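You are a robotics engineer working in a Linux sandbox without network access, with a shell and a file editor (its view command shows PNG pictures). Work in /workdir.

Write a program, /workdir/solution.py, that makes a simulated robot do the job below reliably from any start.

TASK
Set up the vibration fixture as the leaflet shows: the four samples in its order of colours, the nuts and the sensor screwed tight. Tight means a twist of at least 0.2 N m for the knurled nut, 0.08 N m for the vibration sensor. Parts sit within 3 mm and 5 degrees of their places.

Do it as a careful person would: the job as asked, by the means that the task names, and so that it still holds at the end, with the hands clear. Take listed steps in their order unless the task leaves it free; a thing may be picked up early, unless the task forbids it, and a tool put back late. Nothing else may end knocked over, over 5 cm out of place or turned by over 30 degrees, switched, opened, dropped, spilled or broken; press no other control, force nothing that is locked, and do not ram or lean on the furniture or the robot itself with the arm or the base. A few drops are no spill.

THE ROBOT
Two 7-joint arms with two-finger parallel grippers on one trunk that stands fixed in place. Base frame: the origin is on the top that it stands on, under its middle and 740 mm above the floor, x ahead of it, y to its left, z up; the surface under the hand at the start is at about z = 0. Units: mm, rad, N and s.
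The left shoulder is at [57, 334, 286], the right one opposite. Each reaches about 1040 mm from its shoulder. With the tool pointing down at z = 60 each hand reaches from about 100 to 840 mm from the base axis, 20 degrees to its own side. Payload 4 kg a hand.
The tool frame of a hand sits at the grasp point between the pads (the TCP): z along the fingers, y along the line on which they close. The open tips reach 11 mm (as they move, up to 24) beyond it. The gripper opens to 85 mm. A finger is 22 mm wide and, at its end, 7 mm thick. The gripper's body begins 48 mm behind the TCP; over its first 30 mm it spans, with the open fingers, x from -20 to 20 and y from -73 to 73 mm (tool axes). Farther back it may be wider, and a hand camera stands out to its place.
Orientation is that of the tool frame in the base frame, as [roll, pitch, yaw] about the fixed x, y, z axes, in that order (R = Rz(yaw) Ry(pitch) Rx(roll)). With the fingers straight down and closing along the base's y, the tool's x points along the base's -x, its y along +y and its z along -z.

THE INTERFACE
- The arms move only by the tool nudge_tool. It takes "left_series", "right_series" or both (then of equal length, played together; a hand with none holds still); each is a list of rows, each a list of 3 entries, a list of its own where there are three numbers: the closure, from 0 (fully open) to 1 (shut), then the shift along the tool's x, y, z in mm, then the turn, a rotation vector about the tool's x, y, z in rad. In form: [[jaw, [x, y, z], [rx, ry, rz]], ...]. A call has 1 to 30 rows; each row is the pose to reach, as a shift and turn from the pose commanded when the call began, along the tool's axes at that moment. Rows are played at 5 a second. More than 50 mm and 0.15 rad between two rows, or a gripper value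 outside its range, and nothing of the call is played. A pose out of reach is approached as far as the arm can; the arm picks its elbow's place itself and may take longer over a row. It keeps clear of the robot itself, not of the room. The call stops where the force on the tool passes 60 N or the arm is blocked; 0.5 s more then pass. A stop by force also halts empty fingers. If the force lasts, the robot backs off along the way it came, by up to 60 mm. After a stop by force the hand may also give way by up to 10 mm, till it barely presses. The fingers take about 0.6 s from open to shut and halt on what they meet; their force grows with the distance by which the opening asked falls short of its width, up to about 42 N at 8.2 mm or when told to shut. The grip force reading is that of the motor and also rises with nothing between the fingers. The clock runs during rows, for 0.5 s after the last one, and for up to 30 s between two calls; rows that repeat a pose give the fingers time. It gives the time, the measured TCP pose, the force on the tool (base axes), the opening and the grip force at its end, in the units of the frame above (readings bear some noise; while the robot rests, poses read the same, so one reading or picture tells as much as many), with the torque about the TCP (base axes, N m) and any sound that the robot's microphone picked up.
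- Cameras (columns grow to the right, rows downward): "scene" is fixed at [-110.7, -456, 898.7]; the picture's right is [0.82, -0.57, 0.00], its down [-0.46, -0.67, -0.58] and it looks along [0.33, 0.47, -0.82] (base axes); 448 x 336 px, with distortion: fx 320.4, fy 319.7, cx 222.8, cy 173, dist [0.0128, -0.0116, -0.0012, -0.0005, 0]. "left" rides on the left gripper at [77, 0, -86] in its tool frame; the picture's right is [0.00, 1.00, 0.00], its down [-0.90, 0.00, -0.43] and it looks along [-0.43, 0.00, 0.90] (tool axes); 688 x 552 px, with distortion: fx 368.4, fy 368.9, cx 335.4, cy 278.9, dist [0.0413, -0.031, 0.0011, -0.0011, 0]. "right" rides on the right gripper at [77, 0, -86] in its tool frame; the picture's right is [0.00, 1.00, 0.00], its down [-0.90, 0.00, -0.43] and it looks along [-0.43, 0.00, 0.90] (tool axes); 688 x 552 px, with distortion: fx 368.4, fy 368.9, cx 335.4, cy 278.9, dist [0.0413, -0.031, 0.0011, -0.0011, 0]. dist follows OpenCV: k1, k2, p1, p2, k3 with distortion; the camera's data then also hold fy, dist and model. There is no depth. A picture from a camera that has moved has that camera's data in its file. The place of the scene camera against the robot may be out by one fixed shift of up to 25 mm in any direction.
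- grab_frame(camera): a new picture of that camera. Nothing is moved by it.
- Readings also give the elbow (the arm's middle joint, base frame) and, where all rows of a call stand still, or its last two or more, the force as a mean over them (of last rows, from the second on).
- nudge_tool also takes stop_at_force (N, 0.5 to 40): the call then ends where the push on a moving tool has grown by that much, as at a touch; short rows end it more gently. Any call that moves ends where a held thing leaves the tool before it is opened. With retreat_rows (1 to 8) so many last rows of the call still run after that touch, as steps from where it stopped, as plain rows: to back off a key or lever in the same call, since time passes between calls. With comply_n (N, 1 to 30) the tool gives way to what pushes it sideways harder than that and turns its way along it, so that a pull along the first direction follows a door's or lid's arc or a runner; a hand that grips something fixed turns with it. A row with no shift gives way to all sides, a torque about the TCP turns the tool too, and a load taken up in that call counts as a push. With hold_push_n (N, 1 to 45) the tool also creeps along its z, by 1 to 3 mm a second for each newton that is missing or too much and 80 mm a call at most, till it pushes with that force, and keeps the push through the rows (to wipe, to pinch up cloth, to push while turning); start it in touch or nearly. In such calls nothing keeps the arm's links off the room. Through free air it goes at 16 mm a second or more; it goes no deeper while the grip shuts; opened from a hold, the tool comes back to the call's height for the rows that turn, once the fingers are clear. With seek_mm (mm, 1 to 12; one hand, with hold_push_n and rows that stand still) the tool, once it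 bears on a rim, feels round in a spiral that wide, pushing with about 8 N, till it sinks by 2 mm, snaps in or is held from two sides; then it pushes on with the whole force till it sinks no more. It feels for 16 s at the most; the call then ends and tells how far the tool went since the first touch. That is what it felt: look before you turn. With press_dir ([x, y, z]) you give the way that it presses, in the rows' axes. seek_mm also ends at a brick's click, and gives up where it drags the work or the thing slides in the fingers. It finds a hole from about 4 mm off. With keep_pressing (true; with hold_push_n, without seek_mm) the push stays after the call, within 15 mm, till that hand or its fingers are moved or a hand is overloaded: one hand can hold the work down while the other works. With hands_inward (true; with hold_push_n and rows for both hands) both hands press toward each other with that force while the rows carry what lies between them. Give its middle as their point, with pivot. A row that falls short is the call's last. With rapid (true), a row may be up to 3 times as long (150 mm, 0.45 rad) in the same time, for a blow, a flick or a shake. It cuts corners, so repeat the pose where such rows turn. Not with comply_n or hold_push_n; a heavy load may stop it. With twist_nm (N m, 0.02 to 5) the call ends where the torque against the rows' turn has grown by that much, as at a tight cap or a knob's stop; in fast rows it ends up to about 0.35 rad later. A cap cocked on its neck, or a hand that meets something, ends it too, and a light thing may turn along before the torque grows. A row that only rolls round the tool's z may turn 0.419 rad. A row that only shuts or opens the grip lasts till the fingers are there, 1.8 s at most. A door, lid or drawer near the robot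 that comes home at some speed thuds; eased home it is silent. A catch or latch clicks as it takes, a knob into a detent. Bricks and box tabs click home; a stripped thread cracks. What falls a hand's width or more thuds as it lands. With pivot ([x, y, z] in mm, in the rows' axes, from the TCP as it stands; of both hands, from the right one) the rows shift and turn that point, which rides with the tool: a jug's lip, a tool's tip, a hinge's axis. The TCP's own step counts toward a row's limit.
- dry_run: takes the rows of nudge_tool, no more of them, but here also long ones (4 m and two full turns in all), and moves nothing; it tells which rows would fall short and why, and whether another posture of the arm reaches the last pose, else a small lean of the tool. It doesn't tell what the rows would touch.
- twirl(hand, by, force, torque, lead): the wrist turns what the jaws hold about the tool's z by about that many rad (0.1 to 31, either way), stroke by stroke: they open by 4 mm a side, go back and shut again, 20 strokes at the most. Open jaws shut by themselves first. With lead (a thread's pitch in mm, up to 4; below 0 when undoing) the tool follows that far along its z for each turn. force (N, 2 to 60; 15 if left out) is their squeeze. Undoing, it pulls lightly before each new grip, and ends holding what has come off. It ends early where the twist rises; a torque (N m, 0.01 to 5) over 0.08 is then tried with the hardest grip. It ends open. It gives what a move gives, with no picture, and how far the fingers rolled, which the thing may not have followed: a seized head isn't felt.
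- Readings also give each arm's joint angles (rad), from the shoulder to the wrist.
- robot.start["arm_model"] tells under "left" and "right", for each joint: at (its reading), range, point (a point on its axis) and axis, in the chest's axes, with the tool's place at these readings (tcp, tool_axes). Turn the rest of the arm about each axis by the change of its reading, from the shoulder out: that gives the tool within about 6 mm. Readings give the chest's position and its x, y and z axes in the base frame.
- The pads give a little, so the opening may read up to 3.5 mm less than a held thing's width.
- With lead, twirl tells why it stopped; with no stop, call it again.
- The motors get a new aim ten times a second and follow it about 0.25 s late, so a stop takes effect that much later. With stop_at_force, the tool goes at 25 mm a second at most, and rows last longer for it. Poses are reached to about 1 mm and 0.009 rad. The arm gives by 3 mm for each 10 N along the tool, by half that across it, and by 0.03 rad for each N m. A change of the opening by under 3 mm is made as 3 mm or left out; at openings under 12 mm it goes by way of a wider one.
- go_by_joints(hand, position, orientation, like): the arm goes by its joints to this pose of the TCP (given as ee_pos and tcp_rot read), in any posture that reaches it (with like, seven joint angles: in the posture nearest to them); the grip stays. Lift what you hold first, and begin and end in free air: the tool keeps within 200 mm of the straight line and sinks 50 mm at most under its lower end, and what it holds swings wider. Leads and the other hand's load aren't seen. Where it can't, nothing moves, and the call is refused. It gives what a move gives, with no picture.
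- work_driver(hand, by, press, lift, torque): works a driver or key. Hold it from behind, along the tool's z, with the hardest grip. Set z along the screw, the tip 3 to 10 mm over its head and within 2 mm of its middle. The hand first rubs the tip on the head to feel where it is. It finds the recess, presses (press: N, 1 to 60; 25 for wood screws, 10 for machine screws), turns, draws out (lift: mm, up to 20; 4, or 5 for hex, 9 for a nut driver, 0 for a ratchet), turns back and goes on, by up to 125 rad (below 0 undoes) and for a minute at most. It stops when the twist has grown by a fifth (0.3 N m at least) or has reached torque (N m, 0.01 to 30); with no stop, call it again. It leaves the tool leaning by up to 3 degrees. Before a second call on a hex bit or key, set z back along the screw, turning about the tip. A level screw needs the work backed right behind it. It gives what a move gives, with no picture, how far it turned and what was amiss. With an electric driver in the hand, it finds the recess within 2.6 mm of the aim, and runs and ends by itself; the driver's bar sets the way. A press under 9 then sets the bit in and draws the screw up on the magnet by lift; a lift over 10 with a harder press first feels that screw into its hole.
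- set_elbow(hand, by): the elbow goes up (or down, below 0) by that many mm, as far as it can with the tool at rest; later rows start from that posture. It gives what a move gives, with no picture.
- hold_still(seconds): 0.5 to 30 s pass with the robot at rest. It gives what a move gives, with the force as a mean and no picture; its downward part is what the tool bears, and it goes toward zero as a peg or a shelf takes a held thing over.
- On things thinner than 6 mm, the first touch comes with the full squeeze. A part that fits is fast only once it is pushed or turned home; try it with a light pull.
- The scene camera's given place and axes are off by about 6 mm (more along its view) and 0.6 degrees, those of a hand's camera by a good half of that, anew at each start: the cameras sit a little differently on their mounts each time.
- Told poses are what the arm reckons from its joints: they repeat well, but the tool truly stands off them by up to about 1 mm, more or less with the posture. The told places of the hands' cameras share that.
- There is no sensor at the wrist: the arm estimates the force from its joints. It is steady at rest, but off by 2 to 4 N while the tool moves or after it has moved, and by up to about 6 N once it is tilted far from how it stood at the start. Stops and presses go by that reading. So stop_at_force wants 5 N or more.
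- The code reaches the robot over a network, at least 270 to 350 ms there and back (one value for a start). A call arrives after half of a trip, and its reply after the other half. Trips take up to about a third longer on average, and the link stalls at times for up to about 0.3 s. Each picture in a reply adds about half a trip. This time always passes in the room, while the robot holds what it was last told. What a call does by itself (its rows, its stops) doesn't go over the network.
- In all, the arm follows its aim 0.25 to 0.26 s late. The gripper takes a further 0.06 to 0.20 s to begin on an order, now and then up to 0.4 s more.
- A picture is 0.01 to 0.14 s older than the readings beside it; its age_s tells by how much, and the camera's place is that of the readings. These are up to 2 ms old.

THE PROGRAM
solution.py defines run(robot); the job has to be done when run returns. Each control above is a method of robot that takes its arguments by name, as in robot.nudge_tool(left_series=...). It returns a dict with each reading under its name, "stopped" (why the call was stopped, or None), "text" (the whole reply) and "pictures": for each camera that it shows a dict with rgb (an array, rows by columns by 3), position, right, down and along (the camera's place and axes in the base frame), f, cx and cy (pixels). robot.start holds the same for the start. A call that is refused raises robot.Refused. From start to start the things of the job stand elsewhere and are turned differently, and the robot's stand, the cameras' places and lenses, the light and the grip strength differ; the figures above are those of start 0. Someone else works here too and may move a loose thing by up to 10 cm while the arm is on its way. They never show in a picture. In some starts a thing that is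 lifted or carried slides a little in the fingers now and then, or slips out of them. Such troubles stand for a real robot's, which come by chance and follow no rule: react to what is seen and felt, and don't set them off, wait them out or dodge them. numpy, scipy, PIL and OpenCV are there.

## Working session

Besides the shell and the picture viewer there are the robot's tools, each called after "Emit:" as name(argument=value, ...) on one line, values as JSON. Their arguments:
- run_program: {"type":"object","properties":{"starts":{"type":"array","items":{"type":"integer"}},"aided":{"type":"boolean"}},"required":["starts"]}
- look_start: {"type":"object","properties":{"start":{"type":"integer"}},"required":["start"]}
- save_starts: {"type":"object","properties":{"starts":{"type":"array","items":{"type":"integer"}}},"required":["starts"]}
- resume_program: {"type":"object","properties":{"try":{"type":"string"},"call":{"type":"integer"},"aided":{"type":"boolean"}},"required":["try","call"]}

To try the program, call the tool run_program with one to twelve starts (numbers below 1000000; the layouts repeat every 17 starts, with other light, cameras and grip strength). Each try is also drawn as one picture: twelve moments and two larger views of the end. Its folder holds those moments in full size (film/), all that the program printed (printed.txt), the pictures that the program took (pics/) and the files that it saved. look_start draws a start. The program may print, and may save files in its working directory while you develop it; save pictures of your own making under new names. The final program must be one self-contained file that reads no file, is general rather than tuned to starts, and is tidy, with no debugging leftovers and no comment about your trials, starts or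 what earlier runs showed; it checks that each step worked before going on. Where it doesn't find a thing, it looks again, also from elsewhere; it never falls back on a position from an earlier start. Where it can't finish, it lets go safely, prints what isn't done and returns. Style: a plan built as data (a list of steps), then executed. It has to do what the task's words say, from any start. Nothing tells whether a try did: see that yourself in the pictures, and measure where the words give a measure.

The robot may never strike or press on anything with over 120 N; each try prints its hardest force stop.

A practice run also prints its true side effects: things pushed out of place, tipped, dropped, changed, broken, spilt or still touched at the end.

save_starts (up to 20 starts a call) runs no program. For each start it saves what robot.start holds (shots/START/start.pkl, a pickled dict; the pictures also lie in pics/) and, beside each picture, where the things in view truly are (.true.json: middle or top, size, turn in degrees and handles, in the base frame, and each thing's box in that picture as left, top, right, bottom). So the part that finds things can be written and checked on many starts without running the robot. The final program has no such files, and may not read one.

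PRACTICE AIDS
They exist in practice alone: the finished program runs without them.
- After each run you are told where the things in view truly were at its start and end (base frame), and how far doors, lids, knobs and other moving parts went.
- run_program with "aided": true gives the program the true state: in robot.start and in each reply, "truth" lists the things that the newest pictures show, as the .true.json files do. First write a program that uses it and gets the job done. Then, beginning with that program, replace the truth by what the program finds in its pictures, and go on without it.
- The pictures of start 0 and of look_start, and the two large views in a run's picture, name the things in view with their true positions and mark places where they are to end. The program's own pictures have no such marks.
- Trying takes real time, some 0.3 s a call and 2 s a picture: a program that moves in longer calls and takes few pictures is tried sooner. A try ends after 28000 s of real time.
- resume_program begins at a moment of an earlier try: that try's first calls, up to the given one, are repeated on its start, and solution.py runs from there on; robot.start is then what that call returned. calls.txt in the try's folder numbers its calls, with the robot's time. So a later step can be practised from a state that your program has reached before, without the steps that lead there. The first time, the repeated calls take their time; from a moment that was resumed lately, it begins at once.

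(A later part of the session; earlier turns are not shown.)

```bash
cd /workdir; cat dev/src/i_job.py; cat dev/hooks.py dev/x_steps.py dev/resume.py
```

```text
# ---------------------------------------------------------------------------------------------
# Fitting parts
# ---------------------------------------------------------------------------------------------

@dataclass(eq=False)
class Seat:
    """A part's place on the fixture."""
    kind: str
    pose: np.ndarray            # in the plate's frame
    depth: float                # how far above its place the part first meets the fixture
    pitch: float = 0.0          # of its thread
    torque: float = 0.0
    base: "Seat" = None         # the part that it sits on, if that is a better guide than the plate
    part: Part = None

    def way(self, tool):
        """The poses that the tool goes through, from the seat outwards."""
        turned_on = [tool @ about(z=angle) for angle in (1.6, 0.8) if self.pitch]
        return [*turned_on, tool, shift(z=self.depth + 20) @ tool]


def seat_in(view, seat):
    """The seat's pose as this very picture shows it."""
    arm, cell = view.arm, view.arm.cell
    screens = [] if arm.load is None else placed(view.tool @ arm.hold, arm.load.shape.boxes)
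    base = seat.base and seat.base.part
    plate, support = fit_edges([view], PLATE, cell.plate, (1.2, 1.2, 0.6, 0.003, 0.003, 0.008), cell.plate[:3, :3],
                               screens + cell.part_boxes())
    plate = plate if support > 0.4 else cell.plate
    if base:
        pose, support = fit_edges([view], base.shape, plate @ seat.base.pose, (0.4, 0.4, 0.1, 0, 0, 0.02),
                                  screens=screens + cell.part_boxes(but=[base]))
        plate = pose @ inv(seat.base.pose) if support > 0.4 else plate
    return plate @ seat.pose


def offset_from_seat(view, seat, guess, spread):
    """Finds the seat's part near `guess`, a pose relative to the seat. Gives the seat's pose and that offset."""
    cell, home = view.arm.cell, seat_in(view, seat)
    pose, support = fit_edges([view], seat.part.shape, home @ guess, spread, home[:3, :3],
                              cell.screens() + cell.part_boxes(but=[seat.part]))
    if support < 0.4:
        raise Trouble(f"the {seat.kind} can't be seen in its place")
    return home, inv(home) @ pose


def line_up(arm, seat, like):
    """Brings the held part just over its seat. Gives the tool's pose with the part at home."""
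    for attempt in range(4):
        home = seat_in(look_at_load(arm), seat) @ like @ inv(arm.hold)
        distance, angle = gap(arm.hold, arm.grip.hold)
        if distance > 6 or angle > 0.2:
            raise Trouble(f"the {seat.kind} has slid in the fingers")
        error = (origin(home) - origin(arm.aim))[:2]
        arm.line(shift(z=seat.depth + 3) @ home, step=8.0)
        if attempt and norm(error) < 1:
            break
    return home


def bring(cell, seat):
    """Brings a part to just over the seat. Gives the arm, and the turn of the part that it counts on."""
    arm = fetch(cell, seat)
    like = at_seat(arm, arm.load, seat)[arm.grip].like
    arm.travel(*seat.way(cell.plate @ seat.pose @ like @ inv(arm.hold))[::-1])
    return arm, like


def leave(arm):
    """Takes the open hand up from a seat. Gives its view of it."""
    arm.rise(135)
    arm.set_opening(FULL_OPENING)
    return arm.look()


def confirm(cell, seat, views):
    """Makes sure that the part is in its seat, if need be by more looks. If it is not, it counts as lost."""
    part = seat.part
    guess = inv(cell.plate @ seat.pose) @ part.pose
    for index in range(3):
        if index == len(views):
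            views.append(cell.view_of(origin(part.pose), 200, unlike=views))
        with suppress(Trouble):
            _, offset = offset_from_seat(views[index], seat, guess, (1.5, 1.5, 0.7, 0.01, 0.01, 0.01))
            distance, angle = gap(guess, offset)
            if distance < 2.8 and angle < 0.08:
                part.fitted = True
                return
    part.lose()
    seat.part = None
    raise Trouble(f"the {seat.kind} is not in its place")


def put_in(cell, seat):
    if seat.part:
        return confirm(cell, seat, [])
    arm, like = bring(cell, seat)
    for attempt in range(6):
        home = line_up(arm, seat, like)
        aside = shift(*RANDOM.normal(0, 0.6 * (attempt > 1), 2))
        arm.line(shift(z=seat.depth - 3) @ aside @ home, shift(z=-2.5) @ home, step=3.0, stop_at_force=TOUCH)
        if origin(arm.tool)[2] - origin(home)[2] < 4:
            break
        arm.line(shift(z=seat.depth + 8) @ home, step=5.0, stop_at_force=15)
    else:
        raise Trouble(f"the {seat.kind} does not go home")
    seat.part = arm.load
    let_go(arm, arm.grip.width + 5)
    seat.part.pose = cell.plate @ seat.pose @ like
    confirm(cell, seat, [leave(arm)])


# ---------------------------------------------------------------------------------------------
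# Screwing
# ---------------------------------------------------------------------------------------------

class Screwing:
    """A hand at a threaded part. Heights are above the seat; angles count clockwise from the hand's first pose."""

    def __init__(self, arm, seat, part, home, height):
        self.arm, self.seat, self.height, self.angle = arm, seat, height, 0.0
        self.axis, self.hold = origin(home), next(grip for grip in part.grips if grip.fits)
        self.yaw = station(arm.aim)[3]
        angles = np.arange(-22, 23) * 0.2
        tools = np.array([self.tool(angle, 0) for angle in angles])
        centres, radii = hand_balls(self.hold.width + 9)
        around = [other for other in arm.cell.parts if other.fitted] + [part]
        things = arm.cell.walls() + arm.cell.part_boxes(but=around) + arm.robot_around(at_rest=False)
        rolls = np.unwrap(postures(arm.side, tools)[0][:, len(SWIVELS) // 2, 6])
        rolls += arm.read("joint angles")[6] - rolls[22]
        barred = angles[(clearance(apply(tools, centres), radii, things) < 6) | (np.abs(rolls) > 2.3)]
        self.last = min(barred[barred > 0], default=4.6) - 0.2
        self.first = max(max(barred[barred < 0], default=-4.6) + 0.2, self.last - 4.2)

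    def tool(self, angle, height):
        above = height + origin(inv(self.hold.hold))[2]
        return shift(*self.axis) @ shift(z=above) @ pointing_down(self.yaw - angle)

    def roll(self, angle, sink=0.0, **options):
        count = int(abs(angle) / 0.38) + 1
        shares = np.r_[np.arange(1, count + 1) / count, 1][:, None]
        stopped = self.arm.play(self.arm.aim @ frame(shares * (0, 0, sink), shares * (0, 0, angle)), **options)
        self.follow(self.angle + angle / (1 + stopped))
        return stopped

    def follow(self, about_here):
        self.angle = about_here + wrap(self.yaw - station(self.arm.aim)[3] - about_here)

    def measure(self):
        home, offset = offset_from_seat(self.arm.look(), self.seat, shift(z=self.height), (0.1, 0.1, 1.5, 0, 0, 0))
        self.axis, self.height = origin(home), origin(offset)[2]
        self.seat.part.pose = self.arm.cell.plate @ self.seat.pose @ shift(z=self.height)

    def wind_back(self):
        """Opens, turns back, and sets the hand by the part as the camera shows it now."""
        self.arm.set_opening(self.hold.width + 9)
        self.roll(self.first - self.angle)
        self.arm.ease_elbow()
        self.measure()
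        if gap(self.arm.aim, self.tool(self.angle, self.height))[0] > 0.7:
            self.arm.line(self.tool(self.angle, self.height))

    def run_down(self, gap_left):
        stopped = False
        for _ in range(20):
            self.wind_back()
            if self.height < (2.5 if stopped else gap_left + 0.2):
                return
            sink = min(self.height - gap_left, (self.last - self.angle) * self.seat.pitch / (2 * PI))
            self.arm.set_opening(self.hold.width - 3)
            stopped = self.roll(2 * PI * sink / self.seat.pitch, sink, twist_nm=0.5)
            self.height -= sink
        raise Trouble(f"the {self.seat.kind} does not run down its thread")

    def twist(self):
        """Turns on up to the seat's torque. Tells whether the part stood that torque with next to no turn."""
        reply = self.arm.skill("twirl", by=min(self.last - self.first, 3.0), force=20, torque=self.seat.torque,
                               lead=self.seat.pitch)
        self.follow(self.first + 1.5)
        return "torque asked" in reply["text"] and abs(reply["fingers rolled"]) < 0.2


def start_thread(cell, seat):
    arm, like = bring(cell, seat)
    for _ in range(4):
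        home = line_up(arm, seat, like)
        arm.line(shift(z=seat.depth - 5) @ home, step=1.5, stop_at_force=TOUCH)
        hand = Screwing(arm, seat, arm.load, home @ arm.hold, seat.depth)
        hand.roll(hand.last, hold_push_n=TOUCH)
        hand.height = origin(arm.tool)[2] - origin(home)[2]
        if hand.height < seat.depth - 1.8 or arm.line(shift(z=10) @ arm.aim, step=1.5, stop_at_force=TOUCH + 3):
            seat.part = arm.load
            let_go(arm, arm.grip.width + 9)
            return hand
        hand.roll(-hand.angle)
    raise Trouble(f"the {seat.kind} does not take its thread")


def reach_for(cell, seat):
    """Brings an open hand round the part that is on this thread."""
    part = seat.part
    found = {arm: at_seat(arm, part, seat) for arm in cell.arms.values()}
    _, arm, grip, _ = cheapest(found, found)
    if arm is None:
        raise NoWay(f"no hand can get at the {seat.kind}")
    height = origin(inv(cell.plate @ seat.pose) @ part.pose)[2]
    tool = cell.plate @ seat.pose @ shift(z=height) @ found[arm][grip].like @ inv(grip.hold)
    arm.travel(shift(z=35) @ tool, tool)
    arm.set_opening(grip.width + 12)
    hand = Screwing(arm, seat, part, cell.plate @ seat.pose, height)
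    hand.measure()
    if arm.line(hand.tool(0, hand.height + 20), hand.tool(0, hand.height), step=5.0, stop_at_force=TOUCH + 3):
        raise Trouble(f"the fingers met something on their way to the {seat.kind}")
    return hand


def screw_on(cell, seat):
    """Starts the part on its thread and runs it down to just short of its seat."""
    hand = reach_for(cell, seat) if seat.part else start_thread(cell, seat)
    hand.run_down(0.6)
    seat.part.fitted = True
    leave(hand.arm)


def tighten(cell, seat):
    hand, tight = reach_for(cell, seat), False
    for _ in range(10):
        hand.wind_back()
        if tight and hand.height < 1.5:
            return leave(hand.arm)
        tight = hand.twist()
    raise Trouble(f"the {seat.kind} does not come tight on its seat")


# ---------------------------------------------------------------------------------------------
# The job
# ---------------------------------------------------------------------------------------------

TRIES = 8


def plan(colours):
    """The leaflet's steps, each an action and the seat that it is about. A bar rocks on the samples,
    so both of its nuts are run down before either is tightened."""
    rows = (STUD_U, -STUD_U)
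    saddles = [Seat("saddle", shift(u, 0, 10) @ ASIDE, STUD_TOP) for u in rows]
    samples = [Seat(f"{colour} sample", shift(0, v, 22.7), 22) for colour, v in zip(colours, VEES)]
    bars = [Seat("bar", shift(u, 0, 37.7) @ ASIDE, STUD_TOP - 31.7) for u in rows]
    nuts = [Seat("nut", shift(u, v, 51.0), STUD_TOP - 43.5, pitch=1.25, torque=0.35) for u, v in STUDS]
    block_seat = Seat("block", shift(*BLOCK_AT, 10) @ ASIDE, 12)
    sensor_seat = Seat("sensor", shift(*BLOCK_AT, 32.6), 7.4, pitch=0.8, torque=0.15, base=block_seat)
    tag_seat = Seat("tag", shift(*SLOT_AT, 22.5) @ ASIDE, 15)
    return [*((put_in, seat) for seat in saddles + samples + bars),
            *((screw_on, seat) for seat in nuts),
            *((tighten, seat) for seat in nuts),
            (put_in, block_seat), (screw_on, sensor_seat), (tighten, sensor_seat), (put_in, tag_seat)]


def get_bearings(cell):
    """Finds the plate, calibrates the cameras, reads the leaflet and finds the parts. Gives the colours' order."""
    for arm in cell.arms.values():
        arm.rise(385)
    views = cell.find_plate()
    cell.find_leaflet(views)
    for arm in sorted(cell.arms.values(), key=lambda arm: arm.parked):
        views += cell.calibrate_camera(arm)
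    colours = cell.read_leaflet(views)
    cell.search(cell.table_points(), 440, views)
    return colours


def persist(cell, action, *arguments):
    """Does something, clearing up and starting it anew after each mishap."""
    for attempt in range(TRIES):
        try:
            if attempt:
                recover(cell)
            return action(cell, *arguments)
        except Trouble as trouble:
            print(f"Mishap: {trouble}")
    raise Trouble(f"{TRIES} tries have failed")


def stand_clear(cell):
    """Lets go of whatever is held and takes the hands away."""
    with suppress(Trouble):
        recover(cell)
    for arm in cell.arms.values():
        with suppress(Trouble):
            if arm.load is not None:
                arm.line(shift(z=-origin(arm.aim)[2]) @ arm.aim, step=5.0, stop_at_force=TOUCH)
                let_go(arm, arm.opening + 8)
                back_off(arm)
            arm.park()


def run(robot):
    cell, steps = Cell(robot), None
    try:
        steps = plan(persist(cell, get_bearings))
        while steps:
            persist(cell, *steps[0])
            steps.pop(0)
        print("The fixture is set up.")
    except Trouble as trouble:
        left = "everything" if steps is None else ", ".join(f"{action.__name__} {seat.kind}" for action, seat in steps)
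        print(f"Given up, as {trouble}. Not done: {left}.")
    stand_clear(cell)


import re,time,pickle,traceback,os,base64,zlib
np.set_printoptions(precision=2,suppress=True,linewidth=200)
LOG=open('log.txt','w'); T0=time.time(); PICS=[]; NCALL=[0]; TAG_=['']; FITS=[]; CELL=[None]
_print=print
def log(*a): _print(f'[{time.time()-T0:5.0f}]',*a,file=LOG,flush=True)
def p6(T): return f"{origin(T)} {np.degrees(turn_of(T))}"
_call=Cell.call
def _logged(s,control,**k):
    t=time.time(); NCALL[0]+=1; CELL[0]=s
    opts={a:b for a,b in k.items() if 'series' not in a and a not in('like','orientation')}; n=''.join(a[0]+str(len(b)) for a,b in k.items() if 'series' in a)
    try: r=_call(s,control,**k)
    except Trouble as e: log(NCALL[0],control,'REFUSED',e); raise
    if control=='twirl' and 'fingers rolled' not in r: log('KEYS',list(r)); r['fingers rolled']=float(re.search(r'rolled: (-?[\d.]+)',r['text'])[1])
    h='left' if 'left_series' in k or k.get('hand')=='left' else 'right'
    if control=='grab_frame':
        p=dict(r['pictures'][k['camera']],hand=k['camera'],tag=TAG_[0],call=NCALL[0],truth=r.get('truth'),mount=s.arms[k['camera']].mount if k['camera'] in SIDE else None,reading={a:b for a,b in s.reading.items() if a not in('pictures','truth')})
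        p['png']=cv2.imencode('.png',p.pop('rgb'))[1]; PICS.append(p)
        log(NCALL[0],'PIC',len(PICS)-1,k['camera'])
    elif control=='dry_run':
        if 'fall short' in r['text']: log(NCALL[0],'dry',r['text'][:100])
    else:
        extra=' '.join(l for l in r['text'].split('\n') if not l.startswith(('left_','right_','chest','time_s')))[:600] if (r['stopped'] or control!='nudge_tool' or 'seek_mm' in k or 'sound' in r['text'] or 'heard' in r['text']) else ''
        extra=re.sub(r"(left|right) joints allow a turn about the tool's z of: \[[^]]*\]",'',extra).replace("left joints allow a turn about the tool's z of",'').replace("right joints allow a turn about the tool's z of",'').replace('the commanded pose now lies on the row\'s line, as far along as the tool got','')
        log(NCALL[0],control[:5],n,opts or '',f"t={r['time_s']:.0f}",np.array(r[h+'_ee_pos']),'F',np.array(r[h+'_wrist_force']),'M',np.array(r[h+'_moment']),'w',r[h+'_grip_width'],'q',r[h+'_joint angles'] if n and int(n[1:])>6 or not n else '',extra.replace('\n',' '))
    return r
Cell.call=_logged
SHAPES={id(v):k for k,v in list(globals().items()) if isinstance(v,Shape)}
_fit=fit_edges
def fit_edges(views,shape,pose,spread,axes=np.eye(3),screens=()):
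    r=_fit(views,shape,pose,spread,axes,screens)
    if len(views)==1 and TAG_[0] and getattr(views[0],'index',-1)==len(PICS)-1:
        name=SHAPES.get(id(shape),'sample'); d=r[0]@inv(pose)
        FITS.append((len(PICS)-1,name,pose,r[0],r[1],spread,axes,list(map(tuple,screens))))
        log('    fit',name,axes.T@(origin(r[0])-origin(pose)),np.degrees(axes.T@turn_of(d)),f'{r[1]:.2f}')
    return r
_look=Arm.look
def _look2(s):
    v=_look(s); v.index=len(PICS)-1; return v
Arm.look=_look2
def wrap_log(name,show=lambda *a,**k:''):
    f=globals()[name]
    def g(*a,**k):
        log('>',name,show(*a,**k))
        try: return f(*a,**k)
        except Trouble as e: log('< TROUBLE',name,e); raise
    g.__name__=name; globals()[name]=g
wrap_log('take',lambda arm,part,grip:f'{arm.side} {part.name} {origin(part.pose).round()} grip {part.grips.index(grip)}')
wrap_log('put_down',lambda arm,pose:p6(pose))
wrap_log('line_up'); wrap_log('recover'); wrap_log('leave'); wrap_log('confirm')
_m=Screwing.measure
def _m2(s):
    h=s.height; _m(s); log(f'  HEIGHT {h:.2f} -> {s.height:.2f} range {s.first:.1f} {s.last:.1f}')
Screwing.measure=_m2
_ev=Cell.evidence
def _ev2(c,views,part,pose):
    r=_ev(c,views,part,pose)
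    if len(views)==1 and TAG_[0] and views[0].index==len(PICS)-1 and part.pose is not None: log(f'    sure {part.name} {r[0]:.2f} moved {norm(origin(r[1])-origin(part.pose)):.1f}')
    return r
Cell.evidence=_ev2
_sa=Arm.start_afresh
def _sa2(s): log('> AFRESH',s.side,s.read('joint angles')); _sa(s); log('< afresh',s.read('joint angles'))
Arm.start_afresh=_sa2
_nm=next_move
def next_move(c,seat):
    t=time.process_time(); p,m=_nm(c,seat); log(f'  move cost {m.cost:.1f} stop {m.stop is not None} {time.process_time()-t:.0f}s'); return p,m
_s=Cell.search
def _s2(c,*a):
    L=c.lost(); _s(c,*a); log('  SEARCH',[(p.name,None if p.pose is None else origin(p.pose).round().tolist()) for p in L])
Cell.search=_s2
def print(*a): log('PRINT',*a); _print(*(str(x)[:110] for x in a))
def save_pics():
    c=CELL[0]
    pickle.dump(PICS,open('pics.pkl','wb')); pickle.dump(FITS,open('fits.pkl','wb')); pickle.dump(STATES,open('states.pkl','wb'))
    pickle.dump(dict(plate=c.plate,leaflet=c.leaflet,mounts={h:a.mount for h,a in c.arms.items()}),open('cell.pkl','wb'))
STATES={}
def dump_state(c,colours,steps,k):
    STATES[k]=dict(call=NCALL[0],k=k,colours=colours,plate=c.plate,leaflet=c.leaflet,holder=c.holder,
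        arms={h:(a.mount,a.table_colour,a.closure) for h,a in c.arms.items()},
        parts=[(p.pose,p.last_seen,p.handled,p.fitted,p.seen_as is p.shape) for p in c.parts],
        seats=[None if s.part is None else c.parts.index(s.part) for _,s in steps])
def load_state(c,S):
    c.plate,c.leaflet,c.holder=S['plate'],S['leaflet'],S['holder']; NCALL[0]=S['call']
    c.working=next((a for a in c.arms.values() if not a.parked),None)
    for h,a in c.arms.items(): a.mount,a.table_colour,a.closure=S['arms'][h]
    for p,(p.pose,p.last_seen,p.handled,p.fitted,bare) in zip(c.parts,S['parts']):
        if bare: p.seen_as=p.shape
    steps=plan(S['colours'])
    for (_,s),i in zip(steps,S['seats']): s.part=None if i is None else c.parts[i]
    return S['colours'],steps,S['k']

_lal=look_at_load
def look_at_load(arm):
    try: return _lal(arm)
    finally:
        T=PICS[-1]['truth']
        if T and arm.load is not None:
            P=arm.aim@arm.hold; e=apply(P,[(arm.load.shape.corners.min(0)+arm.load.shape.corners.max(0))/2])[0]; t=min(T,key=lambda t:norm(t['centre']-e))
            log('  HOLD',origin(arm.hold)-origin(arm.grip.hold),np.degrees(turn_of(arm.hold@inv(arm.grip.hold))),'true-est',t['name'],arm.tool[:3,:3].T@(t['centre']-e),'tilt',t['tilt'])
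EXTRA=1
def run(robot):
    c=Cell(robot); CELL[0]=c
    try:
        if 'RESUME' in globals(): colours,steps,k0=load_state(c,pickle.loads(base64.b64decode(RESUME)))
        else:
            colours=persist(c,get_bearings); steps=plan(colours); k0=0
            log('plate',p6(c.plate),[p6(a.mount) for a in c.arms.values()],colours)
            for p in c.parts: log('part',p.name,None if p.pose is None else origin(p.pose).round())
        for k,(action,seat) in list(enumerate(steps))[k0:globals().get('LAST',99)]:
            dump_state(c,colours,steps,k); TAG_[0]=f'{k} {seat.kind}'; log('=== STEP',k,seat.kind,'call',NCALL[0])
            persist(c,action,seat); save_pics()
        dump_state(c,colours,steps,k+1); print('ALL DONE'); log('=== END')
        if globals().get('EXTRA'):
            for a,s in steps:
                if a is tighten: persist(c,a,s)
        stand_clear(c)
    except Exception as e:
        log(traceback.format_exc()); print('FAIL',TAG_[0],repr(e))
    finally: save_pics()
import sys,pickle,base64
S=pickle.load(open(f'/workdir/runs/{sys.argv[1]}/states.pkl','rb'))[int(sys.argv[2])]
open('/workdir/dev/resume_data.py','w').write(f'RESUME={base64.b64encode(pickle.dumps(S))!r}\nLAST={sys.argv[3] if len(sys.argv)>3 else 99}\n'); print('resume at call',S['call'])
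```

```bash
cd /workdir; ls; ls runs; cat dev/lib.py dev/sf.py dev/sf2.py dev/ed.py; du -sh runs; free -m
```

```text
dev
pics
runs
shots
solution.py
start0
002_start10
003_start10
004_start10
005_start10
006_start10
007_start17
007_start19
008_start18
008_start21
008_start22
008_start23
008_start24
008_start25
008_start28
008_start32
008_start33
008_start36
009_start0
009_start11
009_start13
010_start0
010_start1
010_start13
010_start5
011_start0
011_start1
011_start13
011_start5
012_start0
012_start13
012_start4
012_start6
012_start7
012_start9
013_start0
013_start12
013_start4
013_start7
014_start10
014_start12
014_start14
014_start15
014_start16
014_start2
014_start3
014_start4
014_start6
014_start7
014_start8
014_start9
import glob,pickle,sys,json,time
for f in sorted(glob.glob('/workdir/dev/src/[a-d]*.py')): exec(compile(open(f).read(),f,'exec'))
from PIL import Image,ImageDraw
np.set_printoptions(precision=2,suppress=True,linewidth=200)
class A:
    def __init__(s,side,m=np.zeros(6)): s.side=side; s.mount=frame(m[:3],m[3:6]); s.table_colour=None
def mkview(p,arms,screens=[]):
    h=p['hand'];r=p['reading']
    v=View(p,arms[h],frame(r[h+'_ee_pos'],Rotation.from_euler('xyz',r[h+'_tcp_rot']).as_rotvec()),r[h+'_grip_width'],screens); v.tag=p.get('tag'); return v
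def overlay(v,shape,pose,size=480,pad=1.15,gamma=1,centre=None,half=None,draw=True,text=''):
    pts,_=shape.outline(apply(inv(pose),[v.eye])[0]); pts=apply(pose,pts); u=v.project(pts); ok=v.shows(pts)
    c=(u.min(0)+u.max(0))/2 if centre is None else v.project(np.array(centre,float)); h=int(max(np.ptp(u,axis=0))/2*pad)+3 if half is None else half
    x0,y0=int(c[0])-h,int(c[1])-h; z=size/(2*h)
    im=Image.fromarray((255*(v.rgb/255.)**gamma).astype(np.uint8)).crop((x0,y0,x0+2*h,y0+2*h)).resize((size,size),Image.BICUBIC); d=ImageDraw.Draw(im)
    if draw:
        for x,y in (u[ok]-[x0,y0]+.5)*z: d.ellipse((x-1,y-1,x+1,y+1),fill=(255,0,255))
    d.text((3,3),text,fill=(255,0,0))
    return im
def sheet(ims,out,cols):
    w,h=ims[0].size; W=Image.new('RGB',(w*cols,h*((len(ims)+cols-1)//cols)))
    for i,im in enumerate(ims): W.paste(im,((i%cols)*w,(i//cols)*h))
    W.save(out)
def truth_pose(t):
    n=t['name']; c=np.array(t['centre']); y=np.radians(t['yaw'])
    if 'mated' in n: return sample_shape(n.split()[0]), shift(c[0],c[1],13.5)@about(z=y+PI/2)
    if n=='vee saddle': return SADDLE, shift(*c)@about(z=y)
    if n=='clamp bar': return BAR, shift(*c)@about(z=y)
    if n=='knurled nut': return NUT, shift(c[0],c[1],7.5)
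    if n=='sensor block': return BLOCK, shift(c[0],c[1],10)@about(z=y)
    if n=='lot tag': return TAG, shift(c[0],c[1],30.5)@about(z=y)
    if n=='tag holder': return HOLDER, shift(c[0],c[1],0)@about(z=y)
    if n=='leaflet': return LEAFLET, shift(c[0],c[1],0)@about(z=y+PI/2)@shift(-96)
    if n=='vibration sensor': return SENSOR, shift(c[0],c[1],9.5)@about(z=y)@about(y=PI/2)@shift(z=-3.5)
def start_views(k):
    st=pickle.load(open(f'/workdir/shots/{k}/start.pkl','rb'))
    arms={h:A(h) for h in SIDE}
    V=[mkview(dict(st['pictures'][h],hand=h,reading=st),arms) for h in SIDE]
    T={}
    for h in('left','right','scene'):
        for t in json.load(open(f'/workdir/shots/{k}/pics/000_{h}.true.json'))['things']: T[t['name'],tuple(t['centre'])]=t
    return V,list(T.values())
for f in sorted(glob.glob('/workdir/dev/src/[e-z]*.py')): exec(compile(open(f).read(),f,'exec'))
def load_pics(run):
    P=pickle.load(open(f'/workdir/runs/{run}/pics.pkl','rb'))
    for p in P:
        if 'png' in p: p['rgb']=cv2.imdecode(p['png'],cv2.IMREAD_UNCHANGED)
    return P
class Fake:
    class Refused(Exception): pass
    def __init__(s,r): s.start=r
def load_cell(run,index=-1):
    P=load_pics(run); d=pickle.load(open(f'/workdir/runs/{run}/cell.pkl','rb'))
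    c=Cell(Fake(P[index]['reading'])); c.plate,c.leaflet=d['plate'],d['leaflet']; V=[]
    for h,m in d['mounts'].items(): c.arms[h].mount=m
    for p in P:
        if p['hand']=='scene': V.append(None); continue
        c.reading=p['reading']; a=c.arms[p['hand']]
        v=View(p,a,a.tool,a.opening,a.robot_around(at_rest=False)+a.links()[:2]); v.tag=p['tag']; v.reading=p['reading']; v.call=p['call']; v.truth=p['truth']; V.append(v)
    c.reading=P[index]['reading']
    c.truth=list({(t['name'],tuple(np.round(np.array(t['centre'])/8))):t for p in P for t in p['truth'] or []}.values())
    return c,V
def topmap(c,V,step=2.5):
    u,v=np.mgrid[560:-520:-step,800:-800:-step]; P=apply(c.plate,np.c_[u.ravel(),v.ravel(),np.full(u.size,-18.)])
    acc=np.zeros(u.shape+(3,)); W=np.zeros(u.shape)
    for w in V:
        px=w.project(P).reshape(u.shape+(2,)); ok=(px>3).all(-1)&(px<(684,548)).all(-1)
        d=norm(P-w.eye,axis=1).reshape(u.shape); wt=ok*read_at(w.sight(0,placed(c.leaflet,LEAFLET_STAND[:1])),px)*((w.eye[2]/d)**8*(300/d)**2)
        acc+=wt[...,None]*read_at(w.rgb,px); W+=wt
    im=Image.fromarray((acc/(W[...,None]+1e-9)).astype(np.uint8)); d=ImageDraw.Draw(im)
    (f,r),(b,l)=TABLE_AREA; d.rectangle([(800-l)/step,(560-b)/step,(800-r)/step,(560-f)/step],outline='red')
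    return im
NAMES={'vee saddle':'saddle','clamp bar':'bar','knurled nut':'nut','sensor block':'block','lot tag':'tag','vibration sensor':'sensor'}
def nm(t): return NAMES.get(t['name'],t['name'].replace('mated pair','sample'))
def truth_cell(k):
    V,T=start_views(k); st=pickle.load(open(f'/workdir/shots/{k}/start.pkl','rb'))
    c=Cell(Fake(st)); x,y,a={2:(249,-200,0),8:(250,100,0),15:(200,-130,0),6:(318,105,-45),16:(318,105,-45)}.get(k,(300,50,0))
    c.plate=shift(x,y,18)@about(z=np.radians(a)); c.leaflet=c.plate@shift(175,100,-18)
    for t in T:
        if t['name']=='leaflet': c.leaflet=truth_pose(t)[1]
        p=next((p for p in c.parts if p.name==nm(t) and p.pose is None),None)
        if p and all(q.pose is None or norm(origin(q.pose)-t['centre'])>12 for q in c.parts): p.pose=truth_pose(t)[1]
    return c
def draw_cell(c,s=0.55):
    im=Image.new('RGB',(int(1200*s),int(950*s)),'white'); d=ImageDraw.Draw(im)
    px=lambda P:np.c_[600-P[:,1],750-P[:,0]]*s
    def poly(P,col): d.polygon([tuple(q) for q in cv2.convexHull(px(P).astype(np.float32))[:,0]],outline=col)
    for b in c.screens()+MAST+column('left')+column('right'):
        a=np.arange(16)*PI/8; P=apply(b.pose,np.array(list(itertools.product((-1,1),repeat=3)))*b.half)
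        poly((P[:,None]+b.radius*np.c_[np.cos(a),np.sin(a),0*a]).reshape(-1,3),'grey')
    for p in c.parts:
        if p.pose is not None:
            for so in p.seen_as.solids: poly(apply(p.pose,so.points),{'steel':'purple','grey':'black','white':'cyan','yellow':'orange',None:'black'}.get(so.look,so.look))
    return im
def show_fits(run,idx,out='dev/m1.png',cols=3,scale=1.0):
    P=load_pics(run); F=pickle.load(open(f'/workdir/runs/{run}/fits.pkl','rb')); ims=[]
    for i in idx:
        p=P[i]; a=A(p['hand']); a.mount=p['mount']; v=mkview(p,{p['hand']:a})
        im=Image.fromarray(v.rgb).resize((int(688*scale),int(552*scale)),Image.BICUBIC); d=ImageDraw.Draw(im)
        for k,name,p0,p1,su,spread,axes,scr in F:
            if k==i:
                sh=globals().get(name) if name!='sample' else sample_shape('red')
                pts=apply(p1,sh.outline(apply(inv(p1),[v.eye])[0])[0]); pts=pts[v.shows(pts,[Box(*b) for b in scr])]
                for x,y in (v.project(pts)+.5)*scale: d.point((x,y),fill=(255,0,255) if name!='PLATE' else (0,200,0))
        im=im.rotate(180); ImageDraw.Draw(im).text((3,3),f'{i} {p["tag"]}',fill='red'); ims.append(im)
    sheet(ims,out,cols)
def state_cell(run,k=0):
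    S=pickle.load(open(f'/workdir/runs/{run}/states.pkl','rb'))[k]; P=load_pics(run)
    c=Cell(Fake(min(P,key=lambda p:abs(p['call']-S['call']))['reading']))
    c.plate,c.leaflet,c.holder=S['plate'],S['leaflet'],S['holder']
    for h,a in c.arms.items(): a.mount,a.table_colour,a.closure=S['arms'][h]
    for p,(p.pose,p.last_seen,p.handled,p.fitted,bare) in zip(c.parts,S['parts']):
        if bare: p.seen_as=p.shape
    return c
exec(open('dev/lib.py').read())
idx=[int(a) for a in sys.argv[2:]]; n=len(idx)
show_fits(sys.argv[1],idx,cols=min(n,3) if n<=9 else 4,scale=1.0 if n<=6 else 0.7 if n<=9 else 0.6)
exec(open('dev/lib.py').read())
ims=[]
for arg in sys.argv[1:]:
    run,i=arg.split(':'); i=int(i); P=load_pics(run); F=pickle.load(open(f'/workdir/runs/{run}/fits.pkl','rb'))
    p=P[i]; a=A(p['hand']); a.mount=p['mount']; v=mkview(p,{p['hand']:a})
    k,name,p0,p1,su,*_=[f for f in F if f[0]==i and f[1]!='PLATE'][-1]
    sh=globals().get(name) if name!='sample' else sample_shape('red')
    u=v.project(apply(p1,sh.corners)); u=u[(u>0).all(1)&(u<(688,552)).all(1)]; c=(u.min(0)+u.max(0))/2; h=int(np.ptp(u,axis=0).max()/2)+15
    im=Image.fromarray((255*(v.rgb/255.)**0.7).astype(np.uint8)).crop((int(c[0])-h,int(c[1])-h,int(c[0])+h,int(c[1])+h)).resize((620,620),Image.BICUBIC); d=ImageDraw.Draw(im)
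    pts=apply(p1,sh.outline(apply(inv(p1),[v.eye])[0])[0]); pts=pts[v.shows(pts)]
    for x,y in (v.project(pts)+.5-c.astype(int)+h)*310/h: d.ellipse((x-1,y-1,x+1,y+1),fill=(255,0,255))
    d.text((3,3),f'{arg} {su:.2f}',fill='red'); ims.append(im)
sheet(ims,'dev/m1.png',min(3,len(ims)))
def sub(f,a,b,cnt=1):
    f=[x for x in __import__('glob').glob(f'/workdir/dev/src/{f}_*.py')][0] if len(f)==1 else f
    s=open(f).read(); assert a in s,(f,a); open(f,'w').write(s.replace(a,b,cnt))
def between(f,a,b,new):
    f=[x for x in __import__('glob').glob(f'/workdir/dev/src/{f}_*.py')][0] if len(f)==1 else f
    s=open(f).read(); i=s.index(a); j=s.index(b,i+1) if b else len(s); open(f,'w').write(s[:i]+new+s[j:])
2.7G	runs
               total        used        free      shared  buff/cache   available
Mem:            3984         329        3483          13         398        3654
Swap:              0           0           0
```

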